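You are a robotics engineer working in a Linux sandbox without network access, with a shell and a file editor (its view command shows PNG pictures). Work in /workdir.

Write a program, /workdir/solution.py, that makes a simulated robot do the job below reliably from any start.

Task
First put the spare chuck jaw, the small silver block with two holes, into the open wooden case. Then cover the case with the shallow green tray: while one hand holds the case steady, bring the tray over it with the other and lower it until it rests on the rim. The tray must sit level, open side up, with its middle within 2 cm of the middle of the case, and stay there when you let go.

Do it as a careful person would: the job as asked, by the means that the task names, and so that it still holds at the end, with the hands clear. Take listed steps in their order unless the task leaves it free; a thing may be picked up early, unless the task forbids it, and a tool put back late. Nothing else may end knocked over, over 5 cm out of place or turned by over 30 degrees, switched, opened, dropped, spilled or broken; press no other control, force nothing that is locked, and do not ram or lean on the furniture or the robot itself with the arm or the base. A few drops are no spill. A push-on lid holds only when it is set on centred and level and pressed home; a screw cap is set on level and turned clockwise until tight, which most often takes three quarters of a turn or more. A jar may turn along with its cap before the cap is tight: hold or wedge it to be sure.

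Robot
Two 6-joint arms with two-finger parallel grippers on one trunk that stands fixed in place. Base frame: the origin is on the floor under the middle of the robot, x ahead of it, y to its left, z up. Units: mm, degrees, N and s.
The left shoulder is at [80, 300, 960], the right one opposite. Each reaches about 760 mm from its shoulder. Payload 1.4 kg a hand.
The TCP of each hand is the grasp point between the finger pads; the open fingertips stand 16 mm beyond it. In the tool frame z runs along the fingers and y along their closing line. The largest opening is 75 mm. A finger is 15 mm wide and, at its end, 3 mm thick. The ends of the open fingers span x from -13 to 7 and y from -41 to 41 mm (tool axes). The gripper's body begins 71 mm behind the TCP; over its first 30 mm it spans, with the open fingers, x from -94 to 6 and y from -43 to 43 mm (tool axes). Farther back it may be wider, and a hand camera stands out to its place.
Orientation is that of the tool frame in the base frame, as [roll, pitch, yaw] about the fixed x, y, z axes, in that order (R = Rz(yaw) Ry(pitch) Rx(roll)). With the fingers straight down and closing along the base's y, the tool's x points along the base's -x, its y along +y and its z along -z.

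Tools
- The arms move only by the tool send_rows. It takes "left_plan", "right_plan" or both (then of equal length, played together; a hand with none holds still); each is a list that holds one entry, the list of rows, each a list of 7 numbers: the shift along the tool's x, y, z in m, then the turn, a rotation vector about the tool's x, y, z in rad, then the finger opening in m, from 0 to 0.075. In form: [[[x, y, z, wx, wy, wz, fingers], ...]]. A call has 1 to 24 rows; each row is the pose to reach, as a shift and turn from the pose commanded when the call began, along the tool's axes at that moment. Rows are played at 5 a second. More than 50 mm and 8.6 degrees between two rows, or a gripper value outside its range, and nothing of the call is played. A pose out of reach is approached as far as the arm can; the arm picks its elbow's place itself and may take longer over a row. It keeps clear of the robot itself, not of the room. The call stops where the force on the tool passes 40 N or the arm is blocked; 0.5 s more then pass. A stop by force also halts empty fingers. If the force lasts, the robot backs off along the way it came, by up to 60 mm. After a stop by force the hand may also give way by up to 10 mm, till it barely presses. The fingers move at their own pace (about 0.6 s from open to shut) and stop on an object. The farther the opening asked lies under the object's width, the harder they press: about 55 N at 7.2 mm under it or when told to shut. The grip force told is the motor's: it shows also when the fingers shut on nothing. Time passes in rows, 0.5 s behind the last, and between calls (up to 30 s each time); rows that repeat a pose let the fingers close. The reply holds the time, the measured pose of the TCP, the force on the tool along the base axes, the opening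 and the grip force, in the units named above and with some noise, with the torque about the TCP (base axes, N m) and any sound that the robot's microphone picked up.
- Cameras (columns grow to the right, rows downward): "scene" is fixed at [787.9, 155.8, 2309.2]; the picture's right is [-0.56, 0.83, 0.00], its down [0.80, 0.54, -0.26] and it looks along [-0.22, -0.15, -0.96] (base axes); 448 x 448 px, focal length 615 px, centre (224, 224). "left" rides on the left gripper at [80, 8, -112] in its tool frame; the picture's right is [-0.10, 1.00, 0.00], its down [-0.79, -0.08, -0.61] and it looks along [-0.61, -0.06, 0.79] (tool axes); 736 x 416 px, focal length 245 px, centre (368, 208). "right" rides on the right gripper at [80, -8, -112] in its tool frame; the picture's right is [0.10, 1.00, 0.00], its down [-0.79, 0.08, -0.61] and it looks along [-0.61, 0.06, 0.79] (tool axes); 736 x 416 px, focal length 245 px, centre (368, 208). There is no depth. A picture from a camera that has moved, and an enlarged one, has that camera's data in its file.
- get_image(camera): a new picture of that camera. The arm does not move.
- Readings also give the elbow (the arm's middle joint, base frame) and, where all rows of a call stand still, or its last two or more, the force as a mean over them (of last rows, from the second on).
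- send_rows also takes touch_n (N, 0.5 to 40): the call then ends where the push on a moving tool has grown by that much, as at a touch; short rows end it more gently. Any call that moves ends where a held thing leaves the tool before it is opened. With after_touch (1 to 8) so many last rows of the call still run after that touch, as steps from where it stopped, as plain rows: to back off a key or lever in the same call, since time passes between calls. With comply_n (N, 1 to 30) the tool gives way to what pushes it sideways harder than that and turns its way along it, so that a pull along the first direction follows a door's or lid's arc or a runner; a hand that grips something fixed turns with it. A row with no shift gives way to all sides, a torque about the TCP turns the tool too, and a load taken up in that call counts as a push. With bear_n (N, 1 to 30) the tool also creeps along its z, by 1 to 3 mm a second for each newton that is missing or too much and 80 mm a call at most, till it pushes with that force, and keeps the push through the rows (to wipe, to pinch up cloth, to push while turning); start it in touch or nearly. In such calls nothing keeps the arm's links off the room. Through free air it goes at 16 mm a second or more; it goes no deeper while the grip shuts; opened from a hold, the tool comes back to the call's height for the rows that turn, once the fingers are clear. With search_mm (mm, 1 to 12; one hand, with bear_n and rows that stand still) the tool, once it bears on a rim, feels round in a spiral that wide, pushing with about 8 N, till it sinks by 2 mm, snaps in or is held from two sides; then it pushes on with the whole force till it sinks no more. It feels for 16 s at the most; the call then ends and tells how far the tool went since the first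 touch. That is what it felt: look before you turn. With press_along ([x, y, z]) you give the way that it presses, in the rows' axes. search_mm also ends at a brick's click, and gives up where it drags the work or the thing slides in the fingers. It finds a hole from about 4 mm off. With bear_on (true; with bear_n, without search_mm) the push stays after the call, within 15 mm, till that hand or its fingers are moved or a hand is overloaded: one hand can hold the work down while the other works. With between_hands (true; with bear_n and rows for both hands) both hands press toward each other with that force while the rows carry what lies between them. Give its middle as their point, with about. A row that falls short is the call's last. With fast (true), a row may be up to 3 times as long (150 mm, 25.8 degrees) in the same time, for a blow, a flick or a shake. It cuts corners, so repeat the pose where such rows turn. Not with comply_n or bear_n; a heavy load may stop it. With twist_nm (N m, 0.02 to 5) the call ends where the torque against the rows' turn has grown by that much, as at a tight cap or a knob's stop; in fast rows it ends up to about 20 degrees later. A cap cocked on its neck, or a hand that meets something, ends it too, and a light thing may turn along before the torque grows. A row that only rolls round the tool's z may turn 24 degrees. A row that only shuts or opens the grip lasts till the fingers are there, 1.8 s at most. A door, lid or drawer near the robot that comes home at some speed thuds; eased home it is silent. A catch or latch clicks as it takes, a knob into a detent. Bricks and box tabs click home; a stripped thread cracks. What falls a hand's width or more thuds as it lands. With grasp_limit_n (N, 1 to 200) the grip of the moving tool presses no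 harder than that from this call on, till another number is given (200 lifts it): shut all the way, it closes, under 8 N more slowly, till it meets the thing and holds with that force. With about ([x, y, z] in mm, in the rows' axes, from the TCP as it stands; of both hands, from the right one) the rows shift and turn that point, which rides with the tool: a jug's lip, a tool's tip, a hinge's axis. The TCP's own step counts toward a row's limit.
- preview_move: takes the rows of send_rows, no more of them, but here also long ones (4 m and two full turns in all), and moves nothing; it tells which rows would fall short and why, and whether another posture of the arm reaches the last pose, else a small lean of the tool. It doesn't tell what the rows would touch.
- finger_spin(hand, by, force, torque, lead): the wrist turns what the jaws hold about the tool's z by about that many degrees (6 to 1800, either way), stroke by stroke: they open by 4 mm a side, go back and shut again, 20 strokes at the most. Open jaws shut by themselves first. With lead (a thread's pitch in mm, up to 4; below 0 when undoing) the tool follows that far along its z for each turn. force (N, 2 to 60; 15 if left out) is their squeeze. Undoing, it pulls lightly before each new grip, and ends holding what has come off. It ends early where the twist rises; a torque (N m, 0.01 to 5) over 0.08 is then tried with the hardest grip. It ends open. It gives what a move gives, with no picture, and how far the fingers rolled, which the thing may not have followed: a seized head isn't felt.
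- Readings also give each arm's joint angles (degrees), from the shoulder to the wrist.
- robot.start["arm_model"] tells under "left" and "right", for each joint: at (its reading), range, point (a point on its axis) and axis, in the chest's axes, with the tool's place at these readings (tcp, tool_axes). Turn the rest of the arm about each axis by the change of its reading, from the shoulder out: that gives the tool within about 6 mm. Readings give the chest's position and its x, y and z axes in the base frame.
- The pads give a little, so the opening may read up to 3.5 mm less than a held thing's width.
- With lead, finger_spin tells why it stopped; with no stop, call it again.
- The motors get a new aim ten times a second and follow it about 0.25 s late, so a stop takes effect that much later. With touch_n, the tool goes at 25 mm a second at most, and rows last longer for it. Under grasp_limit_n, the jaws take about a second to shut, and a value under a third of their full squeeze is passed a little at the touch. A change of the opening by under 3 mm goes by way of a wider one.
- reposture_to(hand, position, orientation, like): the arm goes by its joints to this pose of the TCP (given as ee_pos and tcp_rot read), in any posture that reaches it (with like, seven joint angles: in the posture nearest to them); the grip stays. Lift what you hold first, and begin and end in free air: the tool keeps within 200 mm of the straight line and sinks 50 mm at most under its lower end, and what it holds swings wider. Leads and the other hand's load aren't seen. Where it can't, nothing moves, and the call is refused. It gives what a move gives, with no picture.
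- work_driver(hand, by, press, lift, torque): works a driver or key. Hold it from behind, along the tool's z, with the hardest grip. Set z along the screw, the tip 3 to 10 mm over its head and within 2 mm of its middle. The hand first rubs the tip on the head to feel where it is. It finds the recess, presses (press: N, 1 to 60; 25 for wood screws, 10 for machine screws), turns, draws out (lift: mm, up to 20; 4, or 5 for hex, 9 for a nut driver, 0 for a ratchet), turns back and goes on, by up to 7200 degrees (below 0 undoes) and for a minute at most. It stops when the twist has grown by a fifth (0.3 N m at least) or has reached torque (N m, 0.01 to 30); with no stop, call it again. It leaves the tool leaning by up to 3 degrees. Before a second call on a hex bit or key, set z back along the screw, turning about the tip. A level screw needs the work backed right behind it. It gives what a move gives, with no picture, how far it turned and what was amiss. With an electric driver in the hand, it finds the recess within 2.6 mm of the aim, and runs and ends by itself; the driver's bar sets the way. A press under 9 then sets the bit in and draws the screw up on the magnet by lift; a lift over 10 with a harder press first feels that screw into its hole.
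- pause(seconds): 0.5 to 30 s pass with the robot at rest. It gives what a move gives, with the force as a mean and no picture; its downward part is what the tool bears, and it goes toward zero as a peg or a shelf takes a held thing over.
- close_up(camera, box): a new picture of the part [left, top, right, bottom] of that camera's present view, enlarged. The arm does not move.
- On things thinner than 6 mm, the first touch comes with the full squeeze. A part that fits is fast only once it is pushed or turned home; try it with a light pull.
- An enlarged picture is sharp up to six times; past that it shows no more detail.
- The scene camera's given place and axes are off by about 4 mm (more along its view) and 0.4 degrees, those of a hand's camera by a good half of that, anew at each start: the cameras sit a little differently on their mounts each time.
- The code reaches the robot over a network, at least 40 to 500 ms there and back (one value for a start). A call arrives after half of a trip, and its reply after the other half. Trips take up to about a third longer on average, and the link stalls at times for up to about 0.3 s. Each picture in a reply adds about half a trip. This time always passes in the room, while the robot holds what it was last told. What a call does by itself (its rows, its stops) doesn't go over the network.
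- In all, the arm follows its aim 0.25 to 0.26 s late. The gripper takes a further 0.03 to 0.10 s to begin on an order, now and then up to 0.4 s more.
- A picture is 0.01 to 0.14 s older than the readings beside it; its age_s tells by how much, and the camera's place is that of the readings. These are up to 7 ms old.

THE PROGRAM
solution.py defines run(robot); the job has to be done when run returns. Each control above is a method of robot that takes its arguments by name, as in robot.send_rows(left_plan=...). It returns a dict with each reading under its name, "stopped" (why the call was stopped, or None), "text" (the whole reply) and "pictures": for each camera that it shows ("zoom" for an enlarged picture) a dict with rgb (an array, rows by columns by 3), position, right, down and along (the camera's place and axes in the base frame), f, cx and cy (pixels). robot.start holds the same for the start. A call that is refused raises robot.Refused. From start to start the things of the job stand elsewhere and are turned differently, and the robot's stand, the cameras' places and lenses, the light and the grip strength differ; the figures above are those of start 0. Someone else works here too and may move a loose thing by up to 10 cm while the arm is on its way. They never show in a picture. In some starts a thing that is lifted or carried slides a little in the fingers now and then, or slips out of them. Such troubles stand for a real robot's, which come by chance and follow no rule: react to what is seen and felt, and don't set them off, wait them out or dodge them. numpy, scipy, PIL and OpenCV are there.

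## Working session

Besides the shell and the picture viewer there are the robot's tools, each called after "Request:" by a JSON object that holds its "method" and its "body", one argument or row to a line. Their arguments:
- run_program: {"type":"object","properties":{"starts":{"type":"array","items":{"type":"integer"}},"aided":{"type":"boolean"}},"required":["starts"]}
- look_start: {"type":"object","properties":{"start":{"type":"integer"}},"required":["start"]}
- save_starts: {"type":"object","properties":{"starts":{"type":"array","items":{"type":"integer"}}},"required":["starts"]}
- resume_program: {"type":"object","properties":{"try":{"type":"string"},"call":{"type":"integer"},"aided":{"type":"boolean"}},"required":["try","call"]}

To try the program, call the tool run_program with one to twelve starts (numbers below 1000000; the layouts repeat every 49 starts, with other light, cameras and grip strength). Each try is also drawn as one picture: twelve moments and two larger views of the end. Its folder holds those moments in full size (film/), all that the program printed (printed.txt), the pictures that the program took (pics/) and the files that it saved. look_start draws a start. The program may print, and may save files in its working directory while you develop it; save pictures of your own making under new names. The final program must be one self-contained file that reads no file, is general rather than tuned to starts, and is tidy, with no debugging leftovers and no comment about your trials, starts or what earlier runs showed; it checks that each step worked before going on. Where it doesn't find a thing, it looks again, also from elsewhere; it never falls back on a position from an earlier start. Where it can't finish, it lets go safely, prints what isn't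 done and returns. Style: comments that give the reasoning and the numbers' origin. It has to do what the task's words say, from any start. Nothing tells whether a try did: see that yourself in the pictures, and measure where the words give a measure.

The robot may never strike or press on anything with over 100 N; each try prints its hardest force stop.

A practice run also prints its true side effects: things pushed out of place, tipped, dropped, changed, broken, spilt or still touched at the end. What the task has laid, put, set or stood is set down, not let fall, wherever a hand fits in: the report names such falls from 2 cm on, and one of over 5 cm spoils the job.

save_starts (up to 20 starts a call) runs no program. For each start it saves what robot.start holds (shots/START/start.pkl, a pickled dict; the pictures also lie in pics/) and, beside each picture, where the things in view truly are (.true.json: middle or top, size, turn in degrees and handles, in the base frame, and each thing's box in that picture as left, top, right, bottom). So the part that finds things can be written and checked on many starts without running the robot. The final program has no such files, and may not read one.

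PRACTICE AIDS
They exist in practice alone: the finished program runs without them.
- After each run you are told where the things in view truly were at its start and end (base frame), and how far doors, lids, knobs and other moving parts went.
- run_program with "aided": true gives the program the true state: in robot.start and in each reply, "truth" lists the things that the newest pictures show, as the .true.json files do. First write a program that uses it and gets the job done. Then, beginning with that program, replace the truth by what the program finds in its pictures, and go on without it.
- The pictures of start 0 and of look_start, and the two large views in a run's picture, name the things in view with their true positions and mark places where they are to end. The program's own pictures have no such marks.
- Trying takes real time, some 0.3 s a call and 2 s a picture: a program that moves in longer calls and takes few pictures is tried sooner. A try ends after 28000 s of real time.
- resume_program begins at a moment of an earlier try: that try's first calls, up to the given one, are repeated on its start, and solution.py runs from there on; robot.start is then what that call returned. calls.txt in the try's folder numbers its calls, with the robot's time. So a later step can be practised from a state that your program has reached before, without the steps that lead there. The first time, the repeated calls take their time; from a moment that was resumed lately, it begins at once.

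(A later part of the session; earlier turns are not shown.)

```bash
cd /workdir && cat src/a_geom.py
```

```text
"""Put the spare chuck jaw into the wooden case, then cover the case with the green tray.

The scene camera places the things. The motors' readings are off by up to 25 mm and 7 degrees, so each hand
learns its own error from what its camera sees of those things. Grasps and ways are chosen for reach and
clearance. Every step begins with a look at how things stand, so that a slip, a thing that has been moved or
a failed grasp only leads to another try.

Units are mm, degrees and newtons. Poses are 4 x 4 matrices in the base frame.
"""
import collections
import copy
import functools
import itertools

import cv2
import numpy as np
from scipy.optimize import linprog
from scipy.spatial.transform import Rotation

UP = np.array([0.0, 0.0, 1.0])
BENCH = 800.0                              # height of the bench top
JAW = np.array([78.0, 32.0, 40.0])         # length, width, height of the three things
CASE = np.array([200.0, 200.0, 98.0])
TRAY = np.array([330.0, 170.0, 45.0])
CASE_WALL, CASE_FLOOR, TRAY_WALL = 10.0, 10.0, 3.0     # thicknesses
RIM = BENCH + CASE[2]


def unit(v):
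    return v / np.maximum(np.linalg.norm(v, axis=-1, keepdims=True), 1e-9)


def turn(axis, degrees):
    return Rotation.from_rotvec(np.radians(degrees) * np.asarray(axis, float)).as_matrix()


def pose(position, rotation=np.eye(3)):
    T = np.eye(4)
    T[:3, :3], T[:3, 3] = rotation, position
    return T


def inv(T):
    return pose(-T[:3, :3].T @ T[:3, 3], T[:3, :3].T)


def apply(T, points):
    return np.asarray(points) @ T[:3, :3].T + T[:3, 3]


def shifted(T, shift):
    T = np.array(T)
    T[..., :3, 3] += shift
    return T


def raised(T, by):
    return shifted(T, by * UP)


def backed(T, by):
    """A hand's pose drawn back along its fingers."""
    return T @ pose([0, 0, -by])


def rotvec(R):
    return Rotation.from_matrix(R).as_rotvec(degrees=True)


def gap(A, B):
    """Distance and angle between two poses."""
    return (np.linalg.norm(A[:3, 3] - B[:3, 3]), np.linalg.norm(rotvec(A[:3, :3].T @ B[:3, :3])))


def difference(A, B):
    """The shift and the turn, in base axes, that take pose A to pose B."""
    return np.concatenate([B[:3, 3] - A[:3, 3], rotvec(B[:3, :3] @ A[:3, :3].T)])


def moved(T, step, pivot):
    """A pose after such a shift and turn, the turn being about a pivot."""
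    R = Rotation.from_rotvec(step[3:], degrees=True).as_matrix()
    return pose(pivot + step[:3] + R @ (T[:3, 3] - pivot), R @ T[:3, :3])


def blend(A, B, t):
    R = A[:3, :3] @ Rotation.from_rotvec(t * rotvec(A[:3, :3].T @ B[:3, :3]), degrees=True).as_matrix()
    return pose(A[:3, 3] + t * (B[:3, 3] - A[:3, 3]), R)


def heading(T):
    return np.degrees(np.arctan2(T[1, 0], T[0, 0]))


def tilt(T):
    return np.degrees(np.arccos(np.clip(T[2, 2], -1, 1)))


def standing(xy, yaw, z=BENCH):
    """Pose of an upright thing. A thing's origin is the middle of its underside."""
    return pose([xy[0], xy[1], z], turn(UP, yaw))


def corners(size):
    return np.array([[x, y, z] for x in (-.5, .5) for y in (-.5, .5) for z in (0, 1)]) * size


# Corners are ordered like the bits of their index, so the two ends of an edge differ in one bit.
EDGES = [[i, i | bit] for i in range(8) for bit in (1, 2, 4) if not i & bit]


def combinations(*values):
    return np.array(list(itertools.product(*values)))


def tool(yaw, lean=0.0, roll=0.0):
    """Fingers down, camera behind, then leaning towards the heading `yaw` and rolled about it."""
    return turn(UP, yaw) @ turn([1, 0, 0], roll) @ turn([0, 1, 0], -lean) @ np.diag([-1.0, 1.0, -1.0])


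# ---------------------------------------------------------------- shapes as balls (x, y, z, radius)

def spread_along(ends, spacing):
    return np.linspace(ends[0], ends[-1], 2 + int(np.linalg.norm(ends[-1] - ends[0]) / spacing))


def as_balls(points, radius=0.0):
    return np.concatenate([points, np.full(np.shape(points)[:-1] + (1,), radius)], -1)


def box_balls(size, spacing=20.0):
    """Points on the edges and the underside of a thing."""
    edges = [spread_along(corners(size)[edge], spacing) for edge in EDGES]
    under = combinations(*(np.arange(spacing - half, half, spacing) for half in size[:2] / 2), [0])
    return as_balls(np.vstack(edges + [under.reshape(-1, 3)]))


def placed(T, balls):
    """Balls carried by one pose or a stack of poses."""
    centres = balls[:, :3] @ np.swapaxes(T[..., :3, :3], -1, -2) + T[..., None, :3, 3]
    return np.concatenate([centres, np.broadcast_to(balls[:, 3:], centres.shape[:-1] + (1,))], -1)


def between(a, b):
    """Least distance between a set of balls, or a stack of such sets, and one other set. Every third ball will do."""
    a, b = a[..., ::3, :], b[::3]
    squares = (a[..., None, :3] ** 2).sum(-1) + (b[:, :3] ** 2).sum(-1) - 2 * a[..., :3] @ b[:, :3].T
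    return (np.sqrt(np.maximum(squares, 0)) - a[..., 3:] - b[:, 3]).min((-1, -2))


def box_distance(poses, size, balls):
    """Least distance between a set of balls and a thing at each of a stack of poses."""
    local = (balls[:, :3] - poses[:, None, :3, 3]) @ poses[:, :3, :3] - size[2] / 2 * UP
    over = abs(local) - size / 2
    return (np.linalg.norm(np.maximum(over, 0), axis=-1) + np.minimum(over.max(-1), 0) - balls[:, 3]).min(-1)


# ---------------------------------------------------------------- the arms

# Link lengths from robot.start["arm_model"]. The wrist's last two axes meet in a point
# that lies in the arm's upright plane, so the joints follow from a pose in closed form.
UPPER, FORE, FORE_RISE, WRIST = 264.0, 245.0, 60.0, 74.0
WRIST_CENTRE = np.array([-44.0, 0.0, -166.3])      # in the tool frame
LOWER = np.hypot(FORE, FORE_RISE)
STRAIGHT = np.degrees(np.arctan2(FORE_RISE, FORE))
# Ranges of swing, shoulder, elbow, wrist pitch, wrist yaw and roll.
LOW = np.array([-140.0, -88.0, STRAIGHT, -88.0, -88.0, -118.0])
HIGH = np.array([140.0, 118.0, 175.0, 88.0, 88.0, 118.0])
LINK_RADII = (45.0, 42.0, 40.0, 36.0)              # upper arm, forearm, wrist, wrist motor

# A finger's cross-sections, measured in pictures of the hand: z, least x, greatest x, thickness.
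FINGER = np.array([[16, -12, 6, 3], [0, -21, 7, 7], [-20, -34, 8, 12], [-40, -49, 9, 18],
                   [-55, -68, 10, 22], [-69, -95, 11, 25]], float)


def hand_parts(opening):
    """The hand as convex parts in the tool frame, each a set of points and a radius round them."""
    parts = []
    for side in (-1, 1):
        rings = [[[x, side * (opening / 2 + y), z] for x in (x0, x1) for y in (0, t)] for z, x0, x1, t in FINGER]
        parts += [(np.array(a + b), 0.0) for a, b in zip(rings, rings[1:])]
    wide = max(46.0, opening / 2 + 25)
    parts.append((combinations((-95, 10), (-wide, wide), (-69, -80)), 0.0))
    parts.append((combinations((-95, 8), (-46, 46), (-80, -101)), 0.0))
    parts.append((np.array([[-44.0, 0, -110], [-44, 0, -180]]), 31.0))
    return parts


class Arm:
    """The geometry of one arm. Most methods take one pose or a stack of poses."""

    def __init__(self, name):
        self.name, self.side = name, 1.0 if name == "left" else -1.0
        self.base = np.array([60.0, 300.0 * self.side, 960.0])
        camera = np.array([[87.0, 8 * self.side, -120]])
        self.camera_parts = [(camera, 17.0), (np.vstack([camera, [-20, 0, -120]]), 5.0)]    # with its stalk
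        self.offsets, self.shift = np.zeros(6), np.zeros(3)    # errors of its joints and of the scene camera
        self.doubts = []                                       # poses from which a step has failed

    def joints(self, T):
        """Joint angles. Where the arm is too short, the elbow is a degree past straight for each mm lacking."""
        x, z = T[..., :3, 0], T[..., :3, 2]
        d = T[..., :3, 3] + T[..., :3, :3] @ WRIST_CENTRE - self.base
        swing = np.arctan2(d[..., 1], d[..., 0])
        out = np.stack([np.cos(swing), np.sin(swing), 0 * swing], -1)
        pitch = np.arctan2(-z[..., 2], (z * out).sum(-1))
        yaw = np.arcsin(np.clip((z * np.cross(UP, out)).sum(-1), -1, 1))
        x0 = -np.sin(pitch)[..., None] * out - np.cos(pitch)[..., None] * UP
        roll = np.arctan2((np.cross(x0, x) * z).sum(-1), (x0 * x).sum(-1))
        r = (d * out).sum(-1) - 20.0 - WRIST * np.cos(pitch)
        h = d[..., 2] + WRIST * np.sin(pitch)
        span = np.hypot(r, h)
        bend = np.arccos(np.clip((span ** 2 - UPPER ** 2 - LOWER ** 2) / (2 * UPPER * LOWER), -1, 1))
        bend = bend - np.radians(np.clip(span - UPPER - LOWER, 0, 30))
        shoulder = np.arctan2(r, h) - np.arctan2(LOWER * np.sin(bend), UPPER + LOWER * np.cos(bend))
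        elbow = bend + np.radians(STRAIGHT)
        return np.degrees(np.stack([swing, shoulder, elbow, pitch - shoulder - elbow + np.pi / 2, yaw, roll], -1))

    def slack(self, T):
        """Degrees left to the nearest end of a joint. Near straight the elbow yields little reach and the force
        reading runs wild, so there it is the reach left that counts, 20 mm like 12 degrees."""
        q = self.joints(shifted(T, -self.shift)) - self.offsets
        bend = q[..., 2] - STRAIGHT
        left = np.where(bend > 0, (UPPER + LOWER) * (1 - np.cos(np.radians(bend) / 2)), bend)
        return np.minimum(np.minimum(q - LOW, HIGH - q).min(-1), 0.6 * left)

    def points(self, q):
        """Shoulder, elbow, wrist pitch joint, wrist centre and the wrist's outer motor, for joint angles."""
        swing, shoulder, elbow, wrist = np.moveaxis(np.radians(q[..., :4, None]), -2, 0)
        out = np.cos(swing) * [1, 0, 0] + np.sin(swing) * [0, 1, 0]
        points = [self.base + 20.0 * out]
        for angle, ahead, above in ((shoulder, 0, UPPER), (shoulder + elbow - np.pi / 2, FORE, FORE_RISE),
                                    (shoulder + elbow + wrist - np.pi / 2, WRIST, 0),
                                    (shoulder + elbow + wrist - np.pi / 2, 0, 65.0)):
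            cos, sin = np.cos(angle), np.sin(angle)
            points.append(points[-1] + (ahead * cos + above * sin) * out + (above * cos - ahead * sin) * UP)
        return np.stack(points, -2)

    def tool_pose(self, q):
        R = Rotation.from_euler("ZYZ", [q[0], q[1] + q[2] + q[3] - 90, q[4]], degrees=True).as_matrix()
        R = R @ turn([1, 0, 0], q[5]) @ turn([0, 1, 0], 90)
        return pose(self.points(q)[3] - R @ WRIST_CENTRE, R)

    def inward(self, T):
        """The level direction in which the arm draws in without a turn of its swing or its roll."""
        return unit((self.base - apply(T, WRIST_CENTRE)) * [1, 1, 0])

    @functools.lru_cache(None)
    def hand_balls(self, opening):
        """The hand in the tool frame; parts without a radius are given by points on their edges."""
        balls = []
        for points, radius in hand_parts(opening) + self.camera_parts:
            if radius:
                dots = spread_along(points, 15.0)
            elif np.ptp(points[:, 1]) < 40:      # a finger is thin, so the edges across it are left out
                dots = np.vstack([spread_along(points[[i, j]], 11.0) for i, j in EDGES if j - i > 1])
            else:
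                dots = np.vstack([spread_along(points[edge], 24.0) for edge in EDGES])
            balls.append(as_balls(dots, radius))
        return np.unique(np.vstack(balls).round(1), axis=0)

    def body(self, T, opening):
        """The hand and the arm from the elbow on, as balls in the base frame."""
        points = self.points(self.joints(T))
        links = [as_balls(np.linspace(points[..., k, :], points[..., k + 1, :], count, axis=-2), LINK_RADII[k])
                 for k, count in ((1, 7), (2, 2), (3, 3))]
        return np.concatenate([placed(T, self.hand_balls(round(opening)))] + links, -2)

    def trust(self, T):
        """A factor on the merit of poses: a half for each failure within about 25 mm and 15 degrees."""
        scale = np.array([1 / 0.37] * 3 + [1 / 25])
        return np.prod([1 - 0.5 * np.exp(-(((T - D) * scale) ** 2).sum((-1, -2))) for D in self.doubts], 0)
```

```bash
cd /workdir && cat src/b_vision.py
```

```text
# ---------------------------------------------------------------- pictures

class View:
    """A picture with its camera."""

    def __init__(self, picture):
        self.rgb = np.asarray(picture["rgb"], np.float32)
        axes = np.array([picture["right"], picture["down"], picture["along"]], float).T
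        self.T = pose(picture["position"], Rotation.from_matrix(axes).as_matrix())
        self.f = float(picture["f"])
        self.centre = np.array([picture["cx"], picture["cy"]], float)
        self.size = np.array(self.rgb.shape[1::-1])
        self.hidden = np.zeros(self.rgb.shape[:2], np.uint8)
        self.white = np.ones(3, np.float32)

    def project(self, points):
        """Pixels and depths of points."""
        local = apply(inv(self.T), points)
        return self.centre + self.f * local[..., :2] / np.maximum(local[..., 2:], 1e-3), local[..., 2]

    def on_plane(self, pixels, z):
        """Where the rays through pixels meet the level plane at height z."""
        flat = (np.asarray(pixels, float) - self.centre) / self.f
        rays = np.concatenate([flat, np.ones_like(flat[..., :1])], -1) @ self.T[:3, :3].T
        return self.T[:3, 3] + rays * (z - self.T[2, 3]) / np.minimum(rays[..., 2:], -1e-3)

    def sample(self, image, pixels, outside=0.0):
        at = (np.asarray(pixels) - 0.5).astype(np.float32)
        flat = at.reshape(1, -1, 2) if at.ndim < 3 else at
        values = cv2.remap(image, flat, None, cv2.INTER_LINEAR, borderValue=outside)
        return values.reshape(at.shape[:-1] + image.shape[2:])

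    def paint(self, points, radius=0.0, into=None):
        """Fill the picture of the convex hull of points, grown by a radius in mm."""
        mask = np.zeros_like(self.hidden) if into is None else into
        pixels, depth = self.project(points)
        ahead = depth > 15
        if ahead.any():
            ring = np.exp(2j * np.pi * np.arange(10) / 10)
            grown = (pixels[ahead] @ [1, 1j])[:, None] + ring * (radius * self.f / depth[ahead, None])
            grown = np.clip(np.stack([grown.real, grown.imag], -1).reshape(-1, 2) - 0.5, -9000, 9000)
            cv2.fillConvexPoly(mask, cv2.convexHull(np.round(grown * 8).astype(np.int32)), 1, shift=3)
        return mask

    def grey(self):
        """The camera's colour cast: bench, floor and walls are grey and fill most of a whole picture."""
        pixels = self.rgb[::4, ::4].reshape(-1, 3)
        top, low = pixels.max(1), pixels.min(1)
        dull = pixels[(low > 50) & (top < 245) & (top - low < 0.33 * top) & (pixels[:, 0] < pixels[:, 2] + 8)]
        if len(dull) < 50:
            return np.ones(3, np.float32)
        return np.median(dull / dull.mean(1, keepdims=True), 0)

    def channels(self):
        return np.moveaxis(cv2.GaussianBlur(self.rgb, (0, 0), 0.7) / self.white, -1, 0)

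    def tint(self, name):
        """A thing's colour against grey of any brightness. It is linear, so it is at half height on an edge."""
        r, g, b = self.channels()
        return g - (r + b) / 2 if name == "tray" else r - b

    def colour(self, name):
        """Positive on pixels that have a thing's colour, negative elsewhere."""
        r, g, b = self.channels()
        total = r + g + b + 30
        if name == "tray":
            return (np.minimum(g - r, g - b) - 4) / total - 0.045
        if name == "case":
            # Overexposed white would pass for wood once the cast is taken out, so blue has to be low as it came, too.
            warm = np.minimum(r - b - 0.075 * total, r * self.white[0] - b * self.white[2] - 0.03 * total)
            return np.minimum(warm, 3 * np.minimum(r - 0.97 * g, g - 0.66 * r)) / total
        if name == "red":
            return (r - 1.6 * np.maximum(g, b)) / total
        return np.minimum(np.minimum(r, g) - 2 * b, 2 * (r - 0.9 * g)) / total     # yellow

    def hide(self, arm, T, opening, margin):
        """Mark what an arm covers, with a margin in mm."""
        for points, radius in hand_parts(opening):
            self.paint(apply(T, points), radius + margin, self.hidden)
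        if np.linalg.norm(self.T[:3, 3] - T[:3, 3]) > 160:      # not this hand's own camera
            for points, radius in arm.camera_parts:
                self.paint(apply(T, points), radius + margin, self.hidden)
            links = arm.points(arm.joints(T))
            for k, radius in enumerate(LINK_RADII):
                self.paint(spread_along(links[k:k + 2], 40.0), radius + margin, self.hidden)

    def without_tray(self):
        """This picture with the tray marked as hiding what is under it."""
        view = copy.copy(self)
        view.hidden = self.hidden | cv2.dilate((self.colour("tray") > 0).astype(np.uint8), np.ones((5, 5)))
        return view

    def covers(self, points):
        """The share of these points that is in the picture and not hidden."""
        pixels, depth = self.project(points)
        return np.mean((self.sample(self.hidden.astype(np.float32), pixels, 1.0) < 0.5) & (depth > 25))


# Size; radii of the lower, upper and upright edges; how far the walls draw in towards the foot.
# The tray has a rolled lip that stands out by 1 mm.
SHAPES = {"case": (CASE, (3.0, 4.0, 4.0), 0.0), "tray": (TRAY + [2, 2, 0], (2.0, 1.0, 9.0), 4.0)}


def outline(name, T, eye, spacing=4.0):
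    """Points along a thing's outline as seen from eye, in the thing's frame,
    each with its edge's direction and the outward normal there."""
    size, rounding, taper = SHAPES[name]
    eye = apply(inv(T), eye)
    points, alongs, normals = [], [], []
    for k in range(3):
        for signs in ((-1, -1), (-1, 1), (1, -1), (1, 1)):
            faces = np.delete(np.eye(3), k, 0) * np.array(signs)[:, None]
            ends = faces.sum(0) + np.outer([-1, 1], np.eye(3)[k])
            radius = rounding[2 if k == 2 else int(ends[0, 2] > 0)]
            ends = ends * (size / 2 - np.outer(ends[:, 2] < 0, [taper, taper, 0])) + size[2] / 2 * UP
            faces = unit(faces - np.outer(faces[:, 2] == 0, UP) * taper / size[2])
            # An edge is on the outline where one of its two faces is turned to the eye and the other is not.
            if np.prod(faces @ (eye - ends[0])) > 0:
                continue
            along, length = unit(ends[1] - ends[0]), np.linalg.norm(ends[1] - ends[0])
            axis = ends[0] - radius * faces.sum(0)
            normal = unit(np.cross(along, eye - axis))
            normal *= np.sign(normal @ faces.sum(0))
            trim = 2 + rounding[0 if k == 2 else 2]
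            steps = np.arange(trim, length - trim, spacing)
            if name == "tray" and k == 0 and signs[1] < 0:
                steps = steps[abs(steps - length / 2) > 60]     # a white label covers the middle of a long wall
            points.append(axis + radius * normal + steps[:, None] * along)
            alongs.append(np.tile(along, (len(steps), 1)))
            normals.append(np.tile(normal, (len(steps), 1)))
    return np.vstack(points), np.vstack(alongs), np.vstack(normals)


class Fit:
    """A fitted pose, with what supports it."""

    def __init__(self, T, share=0.0, seen=0.0, weight=np.zeros((6, 6)), pull=np.zeros(6)):
        self.T = T
        self.share = share      # part of the outline in view that was found where the pose has it
        self.seen = seen        # length of outline found, mm
        # What the picture alone says of the step from the starting pose: weight @ step = pull.
        self.weight, self.pull = weight, pull


def find_edges(view, name, maps, T, reach):
    """For points on the outline of a pose, the nearest place across it where the thing's colour ends.
    Gives the points, their normals in the picture, the edges' pixels and which were found."""
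    inside, tint = maps
    points, alongs, normals = outline(name, T, view.T[:3, 3])
    pixels, depth = view.project(apply(T, points))
    along = unit(view.project(apply(T, points + alongs))[0] - pixels)
    across = along[:, ::-1] * [1, -1]
    across *= np.sign(((view.project(apply(T, points + normals))[0] - pixels) * across).sum(1))[:, None]
    hidden = view.hidden.astype(np.float32)
    keep = (depth > 25) & (view.sample(hidden, pixels, 1.0) < 0.5)
    points, pixels, across = points[keep], pixels[keep], across[keep]
    if len(points) == 0:
        return points, across, pixels, np.zeros(0, bool)
    steps = np.arange(-reach - 4, reach + 5)
    lines = pixels[:, None] + steps[None, :, None] * across[:, None]
    runs = np.lib.stride_tricks.sliding_window_view
    window = runs(view.sample(inside, lines), 9, axis=1)
    blocked = runs(view.sample(hidden, lines, 1.0), 9, axis=1).max(-1) > 0.1
    step = (window[..., :4].mean(-1) - window[..., 5:].mean(-1)) * ~blocked
    offsets = steps[4:-4]
    best = np.argmax(np.where(step > 0.6, step - 0.3 * abs(offsets) / reach, 0), 1)
    rows = np.arange(len(best))
    found = step[rows, best] > 0.6
    edges = pixels + offsets[best, None] * across
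    # The mask's rim depends on its threshold; the steepest fall of the tint does not.
    # Shading on the rounded edges puts that fall half a pixel inside the outline.
    fine = np.arange(-3.5, 3.6, 0.5)
    profile = view.sample(tint, edges[:, None] + fine[None, :, None] * across[:, None])
    fall = np.maximum(profile[:, :-1] - profile[:, 1:], 0) ** 2 + 1e-6
    edges = edges + ((fall @ (fine[1:] - 0.25)) / fall.sum(1) + 0.5)[:, None] * across
    clear = ~blocked[:, reach]
    return points[clear | found], across[clear | found], edges[clear | found], found[clear | found]


def fit_outline(view, name, start, sigma, pivot, reach):
    """Move the pose `start` until its outline lies on the rim of the thing's colour. sigma says how far
    start may be out (3 shifts, 3 turns about pivot); it holds whatever the picture leaves open."""
    maps = (view.colour(name) > 0).astype(np.float32), view.tint(name)
    sigma, step = np.asarray(sigma, float), np.zeros(6)
    reaches = [r for r in (80, 80, 56, 40, 40, 28, 20, 14, 10, 7, 5, 4, 4) if r <= reach]
    for r in reaches:
        points, across, edges, found = find_edges(view, name, maps, moved(start, step, pivot), r)
        if found.sum() < 12:
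            return Fit(start)
        points, across, edges = points[found], across[found], edges[found]

        def misses(x):
            return ((view.project(apply(moved(start, x, pivot), points))[0] - edges) * across).sum(1)

        for _ in range(3):
            miss = misses(step)
            slopes = np.stack([(misses(step + 0.01 * e) - miss) / 0.01 for e in np.eye(6)], 1)
            # Neighbouring points err alike, so a dozen of them count as one measurement good to 0.7 px.
            weight = 1 / (1 + (miss / (0.3 * r)) ** 2) ** 2 / (12 * max(0.7, 0.1 * r) ** 2)
            normal = slopes.T @ (weight[:, None] * slopes) + np.diag(sigma ** -2)
            step = step - np.linalg.solve(normal, slopes.T @ (weight * miss) + step / sigma ** 2)
    good = (abs(misses(step)) < 2.0).sum()
    return Fit(moved(start, step, pivot), good / len(found), 4.0 * good, normal - np.diag(sigma ** -2), normal @ step)


def fit_from_afar(view, name, start, reach=28):
    """Fit place and heading in the scene camera. Its distance is uncertain by about 8 mm, which changes
    a thing's size in the picture: the fit may slide along the line of sight, and is slid back afterwards."""
    fit = fit_outline(view, name, start, [30, 30, 8, 0.3, 0.3, 15], start[:3, 3], reach)
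    ray = fit.T[:3, 3] - view.T[:3, 3]
    fit.T = shifted(fit.T, ray * (start[2, 3] - fit.T[2, 3]) / ray[2])
    return fit


def overlap(view, name, T):
    """How well the patch of a thing's colour matches its shape at this pose, where it can be seen: 0 to 1.
    An outline may fit on two edges when the thing has slid along them; its area does not."""
    shape = (view.paint(apply(T, corners(SHAPES[name][0]))) > 0) & (view.hidden == 0)
    mask = ((view.colour(name) > 0) & (view.hidden == 0)).astype(np.uint8)
    labels = cv2.connectedComponents(cv2.morphologyEx(mask, cv2.MORPH_OPEN, np.ones((3, 3))))[1]
    patch = np.isin(labels, labels[shape]) & (labels > 0)
    return (patch & shape).sum() / max((patch | shape).sum(), 1)


def foreign_area(view, case):
    """Area in mm2 of the largest patch seen through the case's opening that is not wood, nor dark like a finger."""
    inside = view.paint(apply(case, corners(CASE - [30, 30, 0])[1::2])) > 0
    wood = view.colour("case") > 0
    if not (inside & wood).any():
        return 0.0
    light = view.rgb.mean(-1)
    mask = inside & ~wood & (view.hidden == 0) & (light > 0.45 * np.median(light[inside & wood]))
    stats = cv2.connectedComponentsWithStats(cv2.morphologyEx(mask.astype(np.uint8), cv2.MORPH_OPEN, np.ones((3, 3))))[2]
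    depth = view.project(case[:3, 3] + JAW[2] * UP)[1]
    return stats[1:, cv2.CC_STAT_AREA].max(initial=0) * (depth / view.f) ** 2


# The part of the bench that is searched: all that the arms reach, x and y.
WORK_LOW, WORK_HIGH = np.array([200.0, -560.0]), np.array([780.0, 800.0])


def search_box(view, name, z=BENCH):
    """Find the case or the tray standing level at height z anywhere in the work area: a Fit, or None."""
    size = SHAPES[name][0]
    mask = ((view.colour(name) > 0) & (view.hidden == 0)).astype(np.uint8)
    mask = cv2.morphologyEx(mask, cv2.MORPH_OPEN, np.ones((3, 3)))
    count, labels, stats, middles = cv2.connectedComponentsWithStats(mask)
    places = view.on_plane(middles, z + size[2] / 2)[:, :2]
    blobs = [k for k in range(1, count) if np.all((places[k] > WORK_LOW) & (places[k] < WORK_HIGH))]
    if not blobs:
        return None
    # Each pixel votes for or against being covered by the thing; hidden pixels abstain.
    votes = np.where(view.hidden > 0, 0, 2.0 * mask - 1).astype(np.float32)
    biggest = max(blobs, key=lambda k: stats[k, cv2.CC_STAT_AREA])
    home, best = places[biggest], (0.0, None)
    for yaw in range(0, 90 if name == "case" else 180, 10):
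        T = standing(home, yaw, z)
        shape = view.paint(apply(T, corners(size)))
        x, y, w, h = cv2.boundingRect(shape)
        if w * h == 0:
            continue
        total = cv2.filter2D(votes, -1, shape[y:y + h, x:x + w].astype(np.float32), anchor=(0, 0),
                             borderType=cv2.BORDER_CONSTANT)
        top, left = max(0, y - h), max(0, x - w)
        _, score, _, (u, v) = cv2.minMaxLoc(total[top:y + h, left:x + w])
        if score / shape.sum() > best[0]:
            middle = middles[biggest] + (left + u - x, top + v - y)
            best = (score / shape.sum(), standing(view.on_plane(middle, z + size[2] / 2), yaw, z))
    if best[0] < 0.2:
        return None
    return fit_from_afar(view, name, best[1], 14)


def search_machines(view):
    """The x and y of the deburrer's axis, from its yellow cup, its red switch and the gauge's red knob,
    of which any one may be out of sight; None if too little of them shows."""
    axes = np.stack(np.meshgrid(np.arange(520, 920, 3.0), np.arange(-480, 0, 3.0)), -1)
    red, yellow = ((view.colour(name) > 0).astype(np.float32) for name in ("red", "yellow"))
    ring = [(np.cos(a), np.sin(a)) for a in np.arange(12) * np.pi / 6]

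    def share(mask, offsets):
        at = [np.concatenate([axes + (x, y), np.full(axes.shape[:2] + (1,), z)], -1) for x, y, z in offsets]
        return np.mean([view.sample(mask, view.project(points)[0]) for points in at], 0)

    score = share(yellow, [(34 * x, 34 * y, 932) for x, y in ring])
    score -= share(yellow, [(62 * x, 62 * y, 932) for x, y in ring])
    for (x0, y0, z), radius in (((-92, 0, 845), 10), ((-75, 295, 884), 5)):
        score += share(red, [(x0 + radius * x, y0 + radius * y, z) for x, y in ring])
        score -= 1.5 * share(red, [(x0 + 35 * x, y0 + 35 * y, z) for x, y in ring])
    _, best, _, (column, row) = cv2.minMaxLoc(cv2.GaussianBlur(score, (0, 0), 1.0))
    return axes[row, column] if best > 0.9 else None


HOLES = 15.0       # the jaw's two dark sockets lie this far either side of its middle


def search_jaw(view, low, high, size=JAW, marked=True, cell=1.5, keep=3):
    """The likeliest places of the jaw between the corners low and high, as (score, pose), best first.
    Its silver mirrors the room and may be as grey as the bench, so the marks are two dark spots on a plain
    face, and edges round that face. After a fall the spots may not be on top; then only the edges count."""
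    middle = (np.asarray(low) + high) / 2
    steps = np.arange(-1, 1, cell / (np.linalg.norm(high - middle) + 60)) * (np.linalg.norm(high - middle) + 60)
    grid = np.stack(np.meshgrid(steps, steps), -1)
    pixels, depth = view.project(np.concatenate([grid + middle, np.full(grid.shape[:2] + (1,), BENCH + size[2])], -1))
    blur = max(0.5, 0.4 * cell * view.f / max(np.median(depth), 50))
    rgb = view.sample(cv2.GaussianBlur(view.rgb, (0, 0), blur), pixels) / view.white
    light = np.log(rgb.mean(-1) + 12)
    unfit = (view.sample(view.hidden.astype(np.float32), pixels, 1.0) > 0.3) | (depth < 25)
    unfit |= (np.ptp(rgb, axis=-1) > 0.3 * rgb.max(-1)) | (rgb.mean(-1) < 0.35 * np.median(view.rgb))
    disc = cv2.getStructuringElement(cv2.MORPH_ELLIPSE, (int(12 / cell) | 1,) * 2)
    spots = cv2.GaussianBlur(cv2.morphologyEx(light, cv2.MORPH_BLACKHAT, disc), (0, 0), 1.2 / cell)
    slack_disc = np.ones((3, 3))
    length, width = int(size[0] / cell), int(size[1] / cell)
    found = []
    for yaw in range(0, 180, 5):
        spin = cv2.getRotationMatrix2D((-steps[0] / cell,) * 2, yaw, 1.0)
        level, dark, bad = (cv2.warpAffine(a.astype(np.float32), spin, light.shape, borderMode=cv2.BORDER_REPLICATE)
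                            for a in (light, spots, unfit))
        across, along = (np.minimum(abs(cv2.Sobel(level, -1, dx, 1 - dx)) / 0.4, 1) for dx in (0, 1))

        def both(image, offset, axis):
            return [np.roll(image, sign * round(offset / cell), axis) for sign in (-1, 1)]

        sides = both(cv2.dilate(cv2.blur(across - along, (length - 4, 1)), slack_disc), size[1] / 2, 0)
        sides += both(cv2.dilate(cv2.blur(along - across, (1, width - 4)), slack_disc), size[0] / 2, 1)
        edges = np.mean(np.sqrt(np.maximum(sides, 0)), 0)
        rough = np.maximum(across, along)
        if marked:
            holes = np.minimum(*both(cv2.dilate(dark, slack_disc), HOLES, 1))
            plain = np.mean(both(cv2.blur(rough, (int(8 / cell), int(20 / cell))), 29, 1), 0)
            score = np.sqrt(np.clip(holes / 0.5, 0, 1)) * (edges - 0.5 * plain)
        else:
            score = edges - cv2.blur(rough, (length - int(10 / cell), width - int(10 / cell)))
        score -= 2 * np.maximum(cv2.blur(bad, (length, width)) - 0.12, 0)
        _, best, _, at = cv2.minMaxLoc(score)
        xy = middle + turn(UP, yaw)[:2, :2] @ (steps[0] + cell * np.array(at))
        if np.all((xy > low) & (xy < high)):
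            found.append((best, standing(xy, yaw)))
    found.sort(key=lambda item: -item[0])
    return [(score, T) for k, (score, T) in enumerate(found)
            if all(gap(T, other)[0] > 30 for _, other in found[:k])][:keep]


def edge_score(view, slopes, T, size, shifts):
    """How clearly the visible edges of a box show in the picture, from 0 to 1, for each of many shifts of it."""
    eye, ends, pieces = apply(inv(T), view.T[:3, 3]), corners(size), []
    for a, b in ends[EDGES]:
        outward = np.sign(a - size[2] / 2 * UP) * (a == b)
        if (outward * unit(eye - a)).max() > 0.05:
            # Along a piece of some 30 mm the brightness steps one way, so its slope is averaged with its sign.
            count = int(np.linalg.norm(b - a) / 30)
            pieces.append(np.linspace(a, b, 8 * count + 2)[1:-1].reshape(count, 8, 3))
    pieces = apply(T, np.concatenate(pieces))
    pixels = view.project(pieces)[0]
    along = unit(pixels[:, -1] - pixels[:, 0])
    slope = view.sample(slopes, view.project(pieces.reshape(-1, 3) + shifts[:, None])[0])
    slope = slope.reshape(len(shifts), len(pieces), 8, 2).mean(2)
    step = np.maximum(abs((slope * along[:, ::-1] * [1, -1]).sum(-1)) - abs((slope * along).sum(-1)), 0)
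    return (step / (step + 0.02)).mean(1)      # a step of 5 % in brightness counts half


def fit_jaw(view, T, size):
    """Fit the jaw's whole box in a hand's picture, which gives its distance too: first coarsely within
    26 mm of the pose T, then finely. Gives the score and the pose."""
    ray = unit(apply(T, size[2] / 2 * UP) - view.T[:3, 3])
    across = unit(np.cross(ray, view.T[:3, 1]))
    axes = np.array([across, np.cross(ray, across), ray])
    free = 1 - cv2.dilate(view.hidden, np.ones((5, 5)))
    for blur, step, wide, deep, yaw in ((1.8, 2, 26, 24, 8), (1.0, 1, 3, 9, 3)):
        light = cv2.GaussianBlur(np.log(view.rgb.mean(-1) + 20), (0, 0), blur)
        slopes = np.stack(np.gradient(light)[::-1], -1) * free[..., None] * np.float32(blur)
        sideways = np.arange(-wide, wide + 1, step)
        shifts = combinations(sideways, sideways, np.arange(-deep, deep + 1, 3 * step)) @ axes
        turned = [T @ standing((0, 0), angle, 0) for angle in np.linspace(-yaw, yaw, 5)]
        scores = np.array([edge_score(view, slopes, start, size, shifts) for start in turned])
        i, j = np.unravel_index(scores.argmax(), scores.shape)
        T = shifted(turned[i], shifts[j])
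    return scores.max(), T


def point_fit(expected, seen, pivot):
    """A Fit that says no more than that a point is seen, to about 2 mm, away from where it was expected."""
    slopes = np.hstack([np.eye(3), np.radians(np.cross(np.eye(3), expected - pivot)).T]) / 2.0
    return Fit(pose(seen), weight=slopes.T @ slopes, pull=slopes.T @ (seen - expected) / 2.0)
```

```bash
cd /workdir && cat src/c_plan.py src/d_calib.py
```

```text
# ---------------------------------------------------------------- what is in the way

CASE_WALL, CASE_FLOOR, TRAY_WALL = 10.0, 10.0, 3.0    # thicknesses, from close-ups
RIM = BENCH + CASE[2]


class Block:
    """An upright prism with a rounded rectangle for its foot, solid or just a wall round that foot."""

    def __init__(self, T, size, top, wall=0.0, rounding=0.0):
        self.T = standing(T[:2, 3], heading(T), 0.0)
        self.half, self.top, self.wall, self.rounding = np.array(size[:2]) / 2, top, wall, rounding

    def distance(self, balls):
        local = apply(inv(self.T), balls[..., :3])
        over = abs(local[..., :2]) - self.half + self.rounding
        x, y = over[..., 0], over[..., 1]
        flat = np.hypot(np.maximum(x, 0), np.maximum(y, 0)) + np.minimum(np.maximum(x, y), 0) - self.rounding
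        if self.wall:
            flat = abs(flat + self.wall / 2) - self.wall / 2
        above = local[..., 2] - self.top
        inside = np.minimum(np.maximum(flat, above), 0)
        return np.hypot(np.maximum(flat, 0), np.maximum(above, 0)) + inside - balls[..., 3]


def clearance(balls, blocks):
    return np.min([block.distance(balls).min(-1) for block in blocks], 0)


def case_walls(case):
    return Block(case, CASE, RIM, CASE_WALL)


def solid(T, size, more=0.0):
    top = apply(T, corners(size))[:, 2].max() + more
    return Block(T, size, top, rounding=9.0 if size is TRAY else 0.0)


# The machines are bolted down, so they keep their places relative to the deburrer's axis.
# Each is x, y, length in x, length in y, top, rounding, as measured in pictures.
MACHINES = ((0, 0, 104, 104, 942, 52),         # deburrer
            (0, 0, 130, 130, 814, 0),          # its foot
            (-58, 0, 50, 64, 876, 0),          # its switch box
            (-94, 0, 28, 36, 860, 0),          # its switch
            (-75, 295, 20, 20, 893, 10),       # the length gauge's knob
            (-50, 295, 84, 32, 862, 0),        # its slide
            (-48, 455, 106, 410, 816, 0),      # its plate
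            (-78, 590, 46, 110, 848, 0),       # its display
            (10, 800, 174, 224, 822, 0),       # parts scale
            (330, 300, 420, 1500, 1300, 0),    # tube rack, press and all else at the back
            (-300, -680, 1200, 400, 1500, 0))  # the lathe's control panel to the right
ROBOT_BEAM = Block(np.eye(4), (220, 770), 925)
BENCH_TOP = Block(np.eye(4), (5000, 5000), BENCH)


def machine_blocks(axis):
    return [Block(standing(axis + (x, y), 0), (dx, dy), top, rounding=r)
            for x, y, dx, dy, top, r in MACHINES] + [ROBOT_BEAM]


# ---------------------------------------------------------------- choosing grasps

# A calibrated hand arrives within about 5 mm; each open finger is given twice that and a little more.
JAW_PLAY, CASE_OPEN, TRAY_OPEN = 12.0, 34.0, 38.0
SKEWS = ((0, -12, 12, -24, 24), (0, -9, 9, -18, 18))     # of a hand on the jaw: about the vertical, about its length
JAW_LOOSE = 9.0        # play of each finger on letting go inside the case
CASE_LOOSE = 24.0      # opening to let go of the case: the inner finger moves towards the tray
OVER_RIM = 30.0        # height at which things are carried over the case's rim
STAND_OFF = 52.0       # a hand stops and looks this far before a grasp, its fingertips still above the thing
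REGRASP = 0.35         # what standing the jaw down for a second grasp costs in merit
GOOD_SLACK = 12.0      # the motors' readings are off by up to 5 degrees, so this much is wanted from a joint's end


def grade(*shares):
    """Merit of a choice from its margins, each as a share of the wanted one: the worst counts most."""
    shares = np.minimum(np.broadcast_arrays(*shares), 1.0)
    return shares.min(0) + 0.1 * shares.mean(0)


def reach(hand, T, *heights):
    """Joint margin, as a share of the wanted one, at a pose and at these heights over it."""
    return np.min([slack(joints(hand, raised(T, h))) for h in (0,) + heights], 0) / GOOD_SLACK


def room(hand, T, opening, blocks, *heights):
    """Clearance of the arm at a pose and at these heights over it."""
    return np.min([clearance(arm_balls(hand, raised(T, h), opening), blocks) for h in (0,) + heights], 0)


def squared(G):
    """A grasp in the jaw's frame once the fingers have shut, which turns and shifts the jaw square between them."""
    axis = np.cross(G[:3, 1], [0, np.sign(G[1, 1]), 0])
    return pose(G[:3, 3] * [1, 0, 1], turn(unit(axis), np.degrees(np.arcsin(np.linalg.norm(axis)))) @ G[:3, :3])


def jaw_grasps(size):
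    """Grasps across the jaw's width, in its frame, with the width that the fingers have to clear and the cost
    in merit. In a tight spot or at the end of its reach a hand may come twisted or rolled, and towards one end.
    The choices with the same lean and place along the jaw follow each other, the square one first."""
    choices = np.array(list(itertools.product((0, 180), (-15, 0, 10, 20, 28, 35, 42), (0, -12, 12, -22, 22), *SKEWS)))
    grasps = np.array([pose([x * (size[0] > 60), 0, size[2] - 14], tool(yaw + twist, lean, roll))
                       for yaw, lean, x, twist, roll in choices])
    # The part of the jaw's two sides that lies between the fingers, give or take 3 mm, is centred between them.
    sides = np.array(list(itertools.product(np.linspace(-.5, .5, 21), (-.5, .5), np.linspace(0, 1, 11)))) * size
    x, y, z = np.moveaxis((sides - grasps[:, None, :3, 3]) @ grasps[:, :3, :3], -1, 0)
    least, most = (np.interp(-z, -FINGER[:, 0], FINGER[:, k]) for k in (1, 2))
    y = np.ma.masked_where((z > FINGER[0, 0] + 3) | (x < least - 3) | (x > most + 3), y)
    grasps[:, :3, 3] += grasps[:, :3, 1] * (y.max(1) + y.min(1)).data[:, None] / 2
    # The lower fingertip stays 7 mm over the bench.
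    tips = placed(grasps, np.array([[x, y, FINGER[0, 0], 0] for x in FINGER[0, 1:3] for y in (-35, 35)]))
    grasps[:, 2, 3] += np.maximum(7 - tips[..., 2].min(1), 0)
    _, lean, x, twist, roll = abs(choices.T)
    return grasps, y.ptp(1).data, lean / 500 + x / 150 + twist / 100 + roll / 70


def pick_merit(hand, T, opening, blocks):
    """Merit of hand poses for taking the jaw off the bench or standing it there."""
    back = backed(T, STAND_OFF)
    return grade(reach(hand, T, 20), reach(hand, back), room(hand, T, opening, blocks) / 16,
                 room(hand, back, opening, blocks) / 16)


def plan_jaw_place(hand, held, size, case, blocks):
    """Where in the case to stand the jaw, given the hand's pose in the jaw's frame: merit and the jaw's pose."""
    choices = np.array(list(itertools.product(range(0, 360, 15), (0, -16, 16, -32, 32), (0, -16, 16, -32, 32))))
    places = np.array([case @ standing((x, y), yaw, CASE_FLOOR) for yaw, x, y in choices])
    margin = reach(hand, places @ held, CASE[2] - CASE_FLOOR + OVER_RIM)
    fit = margin > max(0.1, min(margin.max(), 1.0) - 0.5)
    if not fit.any():
        return -1.0, None
    places, margin, choices = places[fit], margin[fit], choices[fit]
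    walls = [case_walls(case)]
    free = np.minimum(room(hand, places @ held, size[1] + 2 * JAW_LOOSE, walls + blocks),
                      clearance(placed(places, box_balls(size, 80.0)), walls))
    merit = grade(margin, free / 22) - np.hypot(choices[:, 1], choices[:, 2]) / 2000
    return merit.max(), places[merit.argmax()]


def rank_picks(jaw, grasps, spans, cost, blocks):
    """The ways to pick the jaw up, best first: merit, hand, number of the grasp, opening."""
    picks, best = [], 0.0
    for opening, hand in itertools.product((58.0, 66.0, 75.0, 52.0, 46.0), SIDE):
        play = (opening - spans) / 2 / JAW_PLAY
        hope = grade(play, reach(hand, jaw @ grasps)) - cost
        worth = np.flatnonzero((play < 1.5) & (hope > max(0.0, best - 0.5)))
        if len(worth):
            merit = np.minimum(hope[worth], pick_merit(hand, jaw @ grasps[worth], opening, blocks) - cost[worth])
            picks += [(m, hand, k, opening) for m, k in zip(merit, worth)]
            best = max(best, merit.max())
    return sorted(picks, reverse=True)


def plan_jaw(jaw, size, case, blocks):
    """How to get the jaw into the case: merit, hand, grasp, opening and a spot. The spot is None
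    if one grasp does it. Else it is where to stand the jaw on the bench for a second grasp."""
    grasps, spans, cost = jaw_grasps(size)
    around = blocks + [solid(case, CASE)]
    picks = rank_picks(jaw, grasps, spans, cost, around)
    skews = len(SKEWS[0]) * len(SKEWS[1])

    @functools.lru_cache(None)
    def place_merit(hand, k):
        return plan_jaw_place(hand, grasps[k], size, case, blocks)[0]

    best = (0.0, None, None, None, None)
    for merit, hand, k, opening in picks:
        if merit <= best[0]:
            break
        merit = min(merit, place_merit(hand, k - k % skews) - cost[k])
        if merit > best[0]:
            best = (merit, hand, grasps[k], opening, None)
    if not picks or picks[0][0] - REGRASP <= best[0]:
        return best
    merit, hand, k, opening = picks[0]
    second, loose = pose((size[2] - 14) * UP, tool(0, 20)), size[1] + 2 * JAW_PLAY
    into, other = max((plan_jaw_place(h, second, size, case, blocks)[0], h) for h in SIDE)
    spots = np.array([standing(jaw[:2, 3] + (x, y), yaw) for x in range(-200, 1, 40)
                      for y in range(-200, 201, 40) for yaw in range(0, 360, 30)])
    spots = spots[(spots[:, 0, 3] > bench_edge(blocks) + 70) & (reach(other, spots @ second, 20) > 0.5)]
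    if len(spots):
        good = np.min([pick_merit(hand, spots @ squared(grasps[k]), loose, around),
                       pick_merit(other, spots @ second, loose, around),
                       clearance(placed(spots, box_balls(size, 80.0)), around) / 30], 0)
        good -= np.linalg.norm(spots[:, :2, 3] - jaw[:2, 3], axis=1) / 3000
        merit = min(merit, into, good.max()) - REGRASP
        if merit > best[0]:
            best = (merit, hand, grasps[k], opening, spots[good.argmax()])
    return best


def bench_edge(blocks):
    """The x of the bench's near edge, which is 380 mm in front of the deburrer's axis."""
    return blocks[0].T[0, 3] - 380


def tray_grasps():
    """Pinches on a long wall, and their cost. The middle is best, as the tray's weight cannot swing it between
    the pads there. For reach the hand leans along the wall, and if need be takes hold nearer its own end."""
    choices = list(itertools.product((-1, 1), (0, 180), (-10, 0, 10, 20, 28, 35), (0, 25, 50, 75)))
    grasps = [pose([0, side * (TRAY[1] / 2 - 2.5), 27.0], tool(yaw, lean)) for side, yaw, lean, _ in choices]
    grasps = [shifted(G, -back * turn(UP, yaw)[:, 0]) for G, (_, yaw, _, back) in zip(grasps, choices)]
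    return np.array(grasps), np.array([back / 150 + abs(lean) / 700 for _, _, lean, back in choices])


def case_holds():
    """Pinches on a wall of the case next to a corner: a tray laid askew leaves that corner free.
    The hand leans out over the corner, so that the fingers' thick parts stay away from the tray.
    The fingertips reach 17 mm under the rim, and the fingers clear the next wall's rim by 6 mm."""
    holds = []
    for wall, end, lean in itertools.product((0, 90, 180, 270), (-1, 1), (36, 44, 52)):
        cos, tan = np.cos(np.radians(lean)), np.tan(np.radians(lean))
        tip = [end * (CASE[0] / 2 - CASE_WALL - 17 * tan - 6 / cos), (CASE[1] - CASE_WALL) / 2, CASE[2] - 17]
        holds.append(standing((0, 0), wall, 0) @ pose(tip, tool(90 + 90 * end, lean)) @ pose([-6, 0, -16]))
    return np.array(holds)


def plan_cover(tray, case, blocks, grasp=None):
    """Choose together the left hand's grasp on the tray (unless it has one), the tray's final heading and the
    right hand's hold on the case. Gives the merit, the grasp in the tray's frame, the tray's final pose
    and the hold in the case's frame."""
    if grasp is None:
        grasps, cost = tray_grasps()
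        T = tray @ grasps
        pick = grade(reach("left", T, 50), room("left", T, TRAY_OPEN, blocks + [solid(case, CASE)]) / 15,
                     clearance(placed(T, camera_balls("left")), [solid(tray, TRAY)]) / 10)
    else:
        grasps, cost, pick = grasp[None], 0.0, 1.1
    covers = np.array([standing(case[:2, 3], yaw, RIM) for yaw in range(0, 360, 5)])
    T = covers[:, None] @ grasps
    # The gauge's knob ends just under the rim; the tray may pass over it, but rather not.
    under = clearance(placed(covers, tray_balls()), blocks)
    carry = np.minimum(grade(reach("left", T, OVER_RIM), np.minimum(0.55 + under / 40, under / 4)[:, None]), pick) - cost
    carry -= np.array([gap(tray, cover)[1] for cover in covers])[:, None] / 3000

    holds = case_holds()
    hands = arm_balls("right", case @ holds, CASE_WALL)
    hold = grade(reach("right", case @ holds, 50), clearance(hands, blocks + [solid(tray, TRAY)]) / 20)
    beside = np.array([solid(cover, TRAY, 8).distance(hands).min(-1) for cover in covers[:36]] * 2)
    steady = np.minimum(grade(beside / 14), hold)

    merit = np.minimum(carry[:, :, None], steady[:, None, :]) + 0.1 * (carry[:, :, None] + steady[:, None, :])
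    best = (-9.0, None, None, None)
    for index in np.argsort(-merit, axis=None)[:600]:
        c, g, h = np.unravel_index(index, merit.shape)
        if merit[c, g, h] <= best[0]:
            break
        apart = between(arm_balls("left", T[c, g], TRAY_OPEN)[::3], hands[h, ::3])
        total = merit[c, g, h] - max(0.0, 1 - apart / 70)
        if total > best[0]:
            best = (total, grasps[g], covers[c], holds[h])
    return best


def camera_balls(hand):
    centre, radius = camera_parts(hand)[0]
    return np.append(centre, radius)[None]


@functools.lru_cache(None)
def tray_balls():
    """The tray's edges and its underside."""
    x, y = np.meshgrid(np.linspace(-150, 150, 16), np.linspace(-70, 70, 8))
    return np.vstack([box_balls(TRAY, 20.0), np.stack([x, y, 0 * x, 0 * x], -1).reshape(-1, 4)])


# ---------------------------------------------------------------- where a hand truly is

class Calibration:
    """Learns how far a hand is from where its motors say, from what its camera sees of things that the scene
    camera has placed. The error is taken as a Gaussian process: an offset of each joint and of the scene
    camera, which carry over to all postures, and a rest that only holds for postures nearby."""

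    JOINTS = np.array([1.5, 1.5, 2.0, 2.0, 2.5, 3.5])      # standard deviations, degrees
    SCENE = np.array([7.0, 7.0, 0.0, 0.0, 0.0, 0.5])       # these as three shifts and three turns
    REST, NEARBY = np.array([3.0, 3.0, 3.0, 1.0, 1.0, 1.0]), 35.0
    NOISE = np.array([1.5, 1.5, 1.5, 0.6, 0.6, 0.6])       # of one sighting, however sharp its picture

    def __init__(self, arm):
        self.arm, self.sightings, self.weights = arm, [], []

    def posture(self, read):
        """The joint angles, and how the hand's pose answers to each offset."""
        q = self.arm.joints(read)
        T = self.arm.tool_pose(q)
        slopes = [difference(T, self.arm.tool_pose(q + 0.1 * e)) / 0.1 for e in np.diag(self.JOINTS)]
        return q, np.hstack([np.transpose(slopes), np.diag(self.SCENE)])

    def covariance(self, a, b):
        near = np.exp(-0.5 * ((a[0] - b[0]) ** 2).sum() / self.NEARBY ** 2)
        return a[1] @ b[1].T + near * np.diag(self.REST ** 2)

    def error(self, read):
        here = self.posture(read)
        return sum((self.covariance(here, there) @ w for (there, _, _), w in zip(self.sightings, self.weights)),
                   np.zeros(6))

    def true(self, read):
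        return moved(read, self.error(read), read[:3, 3])

    def reading(self, T):
        """What the motors will read when the hand is truly at T."""
        read = T
        for _ in range(2):
            read = moved(T, -self.error(read), T[:3, 3])
        return read

    def learn(self, read, fit):
        """Take in a fit that began at the thing's known pose, with the hand taken to be at true(read).
        The thing seems to have moved one way by as much as the hand is out the other way."""
        blur = np.linalg.inv(np.eye(6) + fit.weight @ np.diag(self.NOISE ** 2))
        self.sightings.append((self.posture(read), blur @ fit.weight, blur @ (fit.weight @ self.error(read) - fit.pull)))
        postures, weights, pulls = zip(*self.sightings)
        system = np.block([[weight @ self.covariance(a, b) for b in postures] for a, weight in zip(postures, weights)])
        self.weights = np.linalg.solve(np.eye(len(system)) + system, np.concatenate(pulls)).reshape(-1, 6)
        offsets = sum(slopes.T @ w for (_, slopes), w in zip(postures, self.weights))
        self.arm.offsets, self.arm.shift = offsets[:6] * self.JOINTS, offsets[6:9] * self.SCENE[:3]
```

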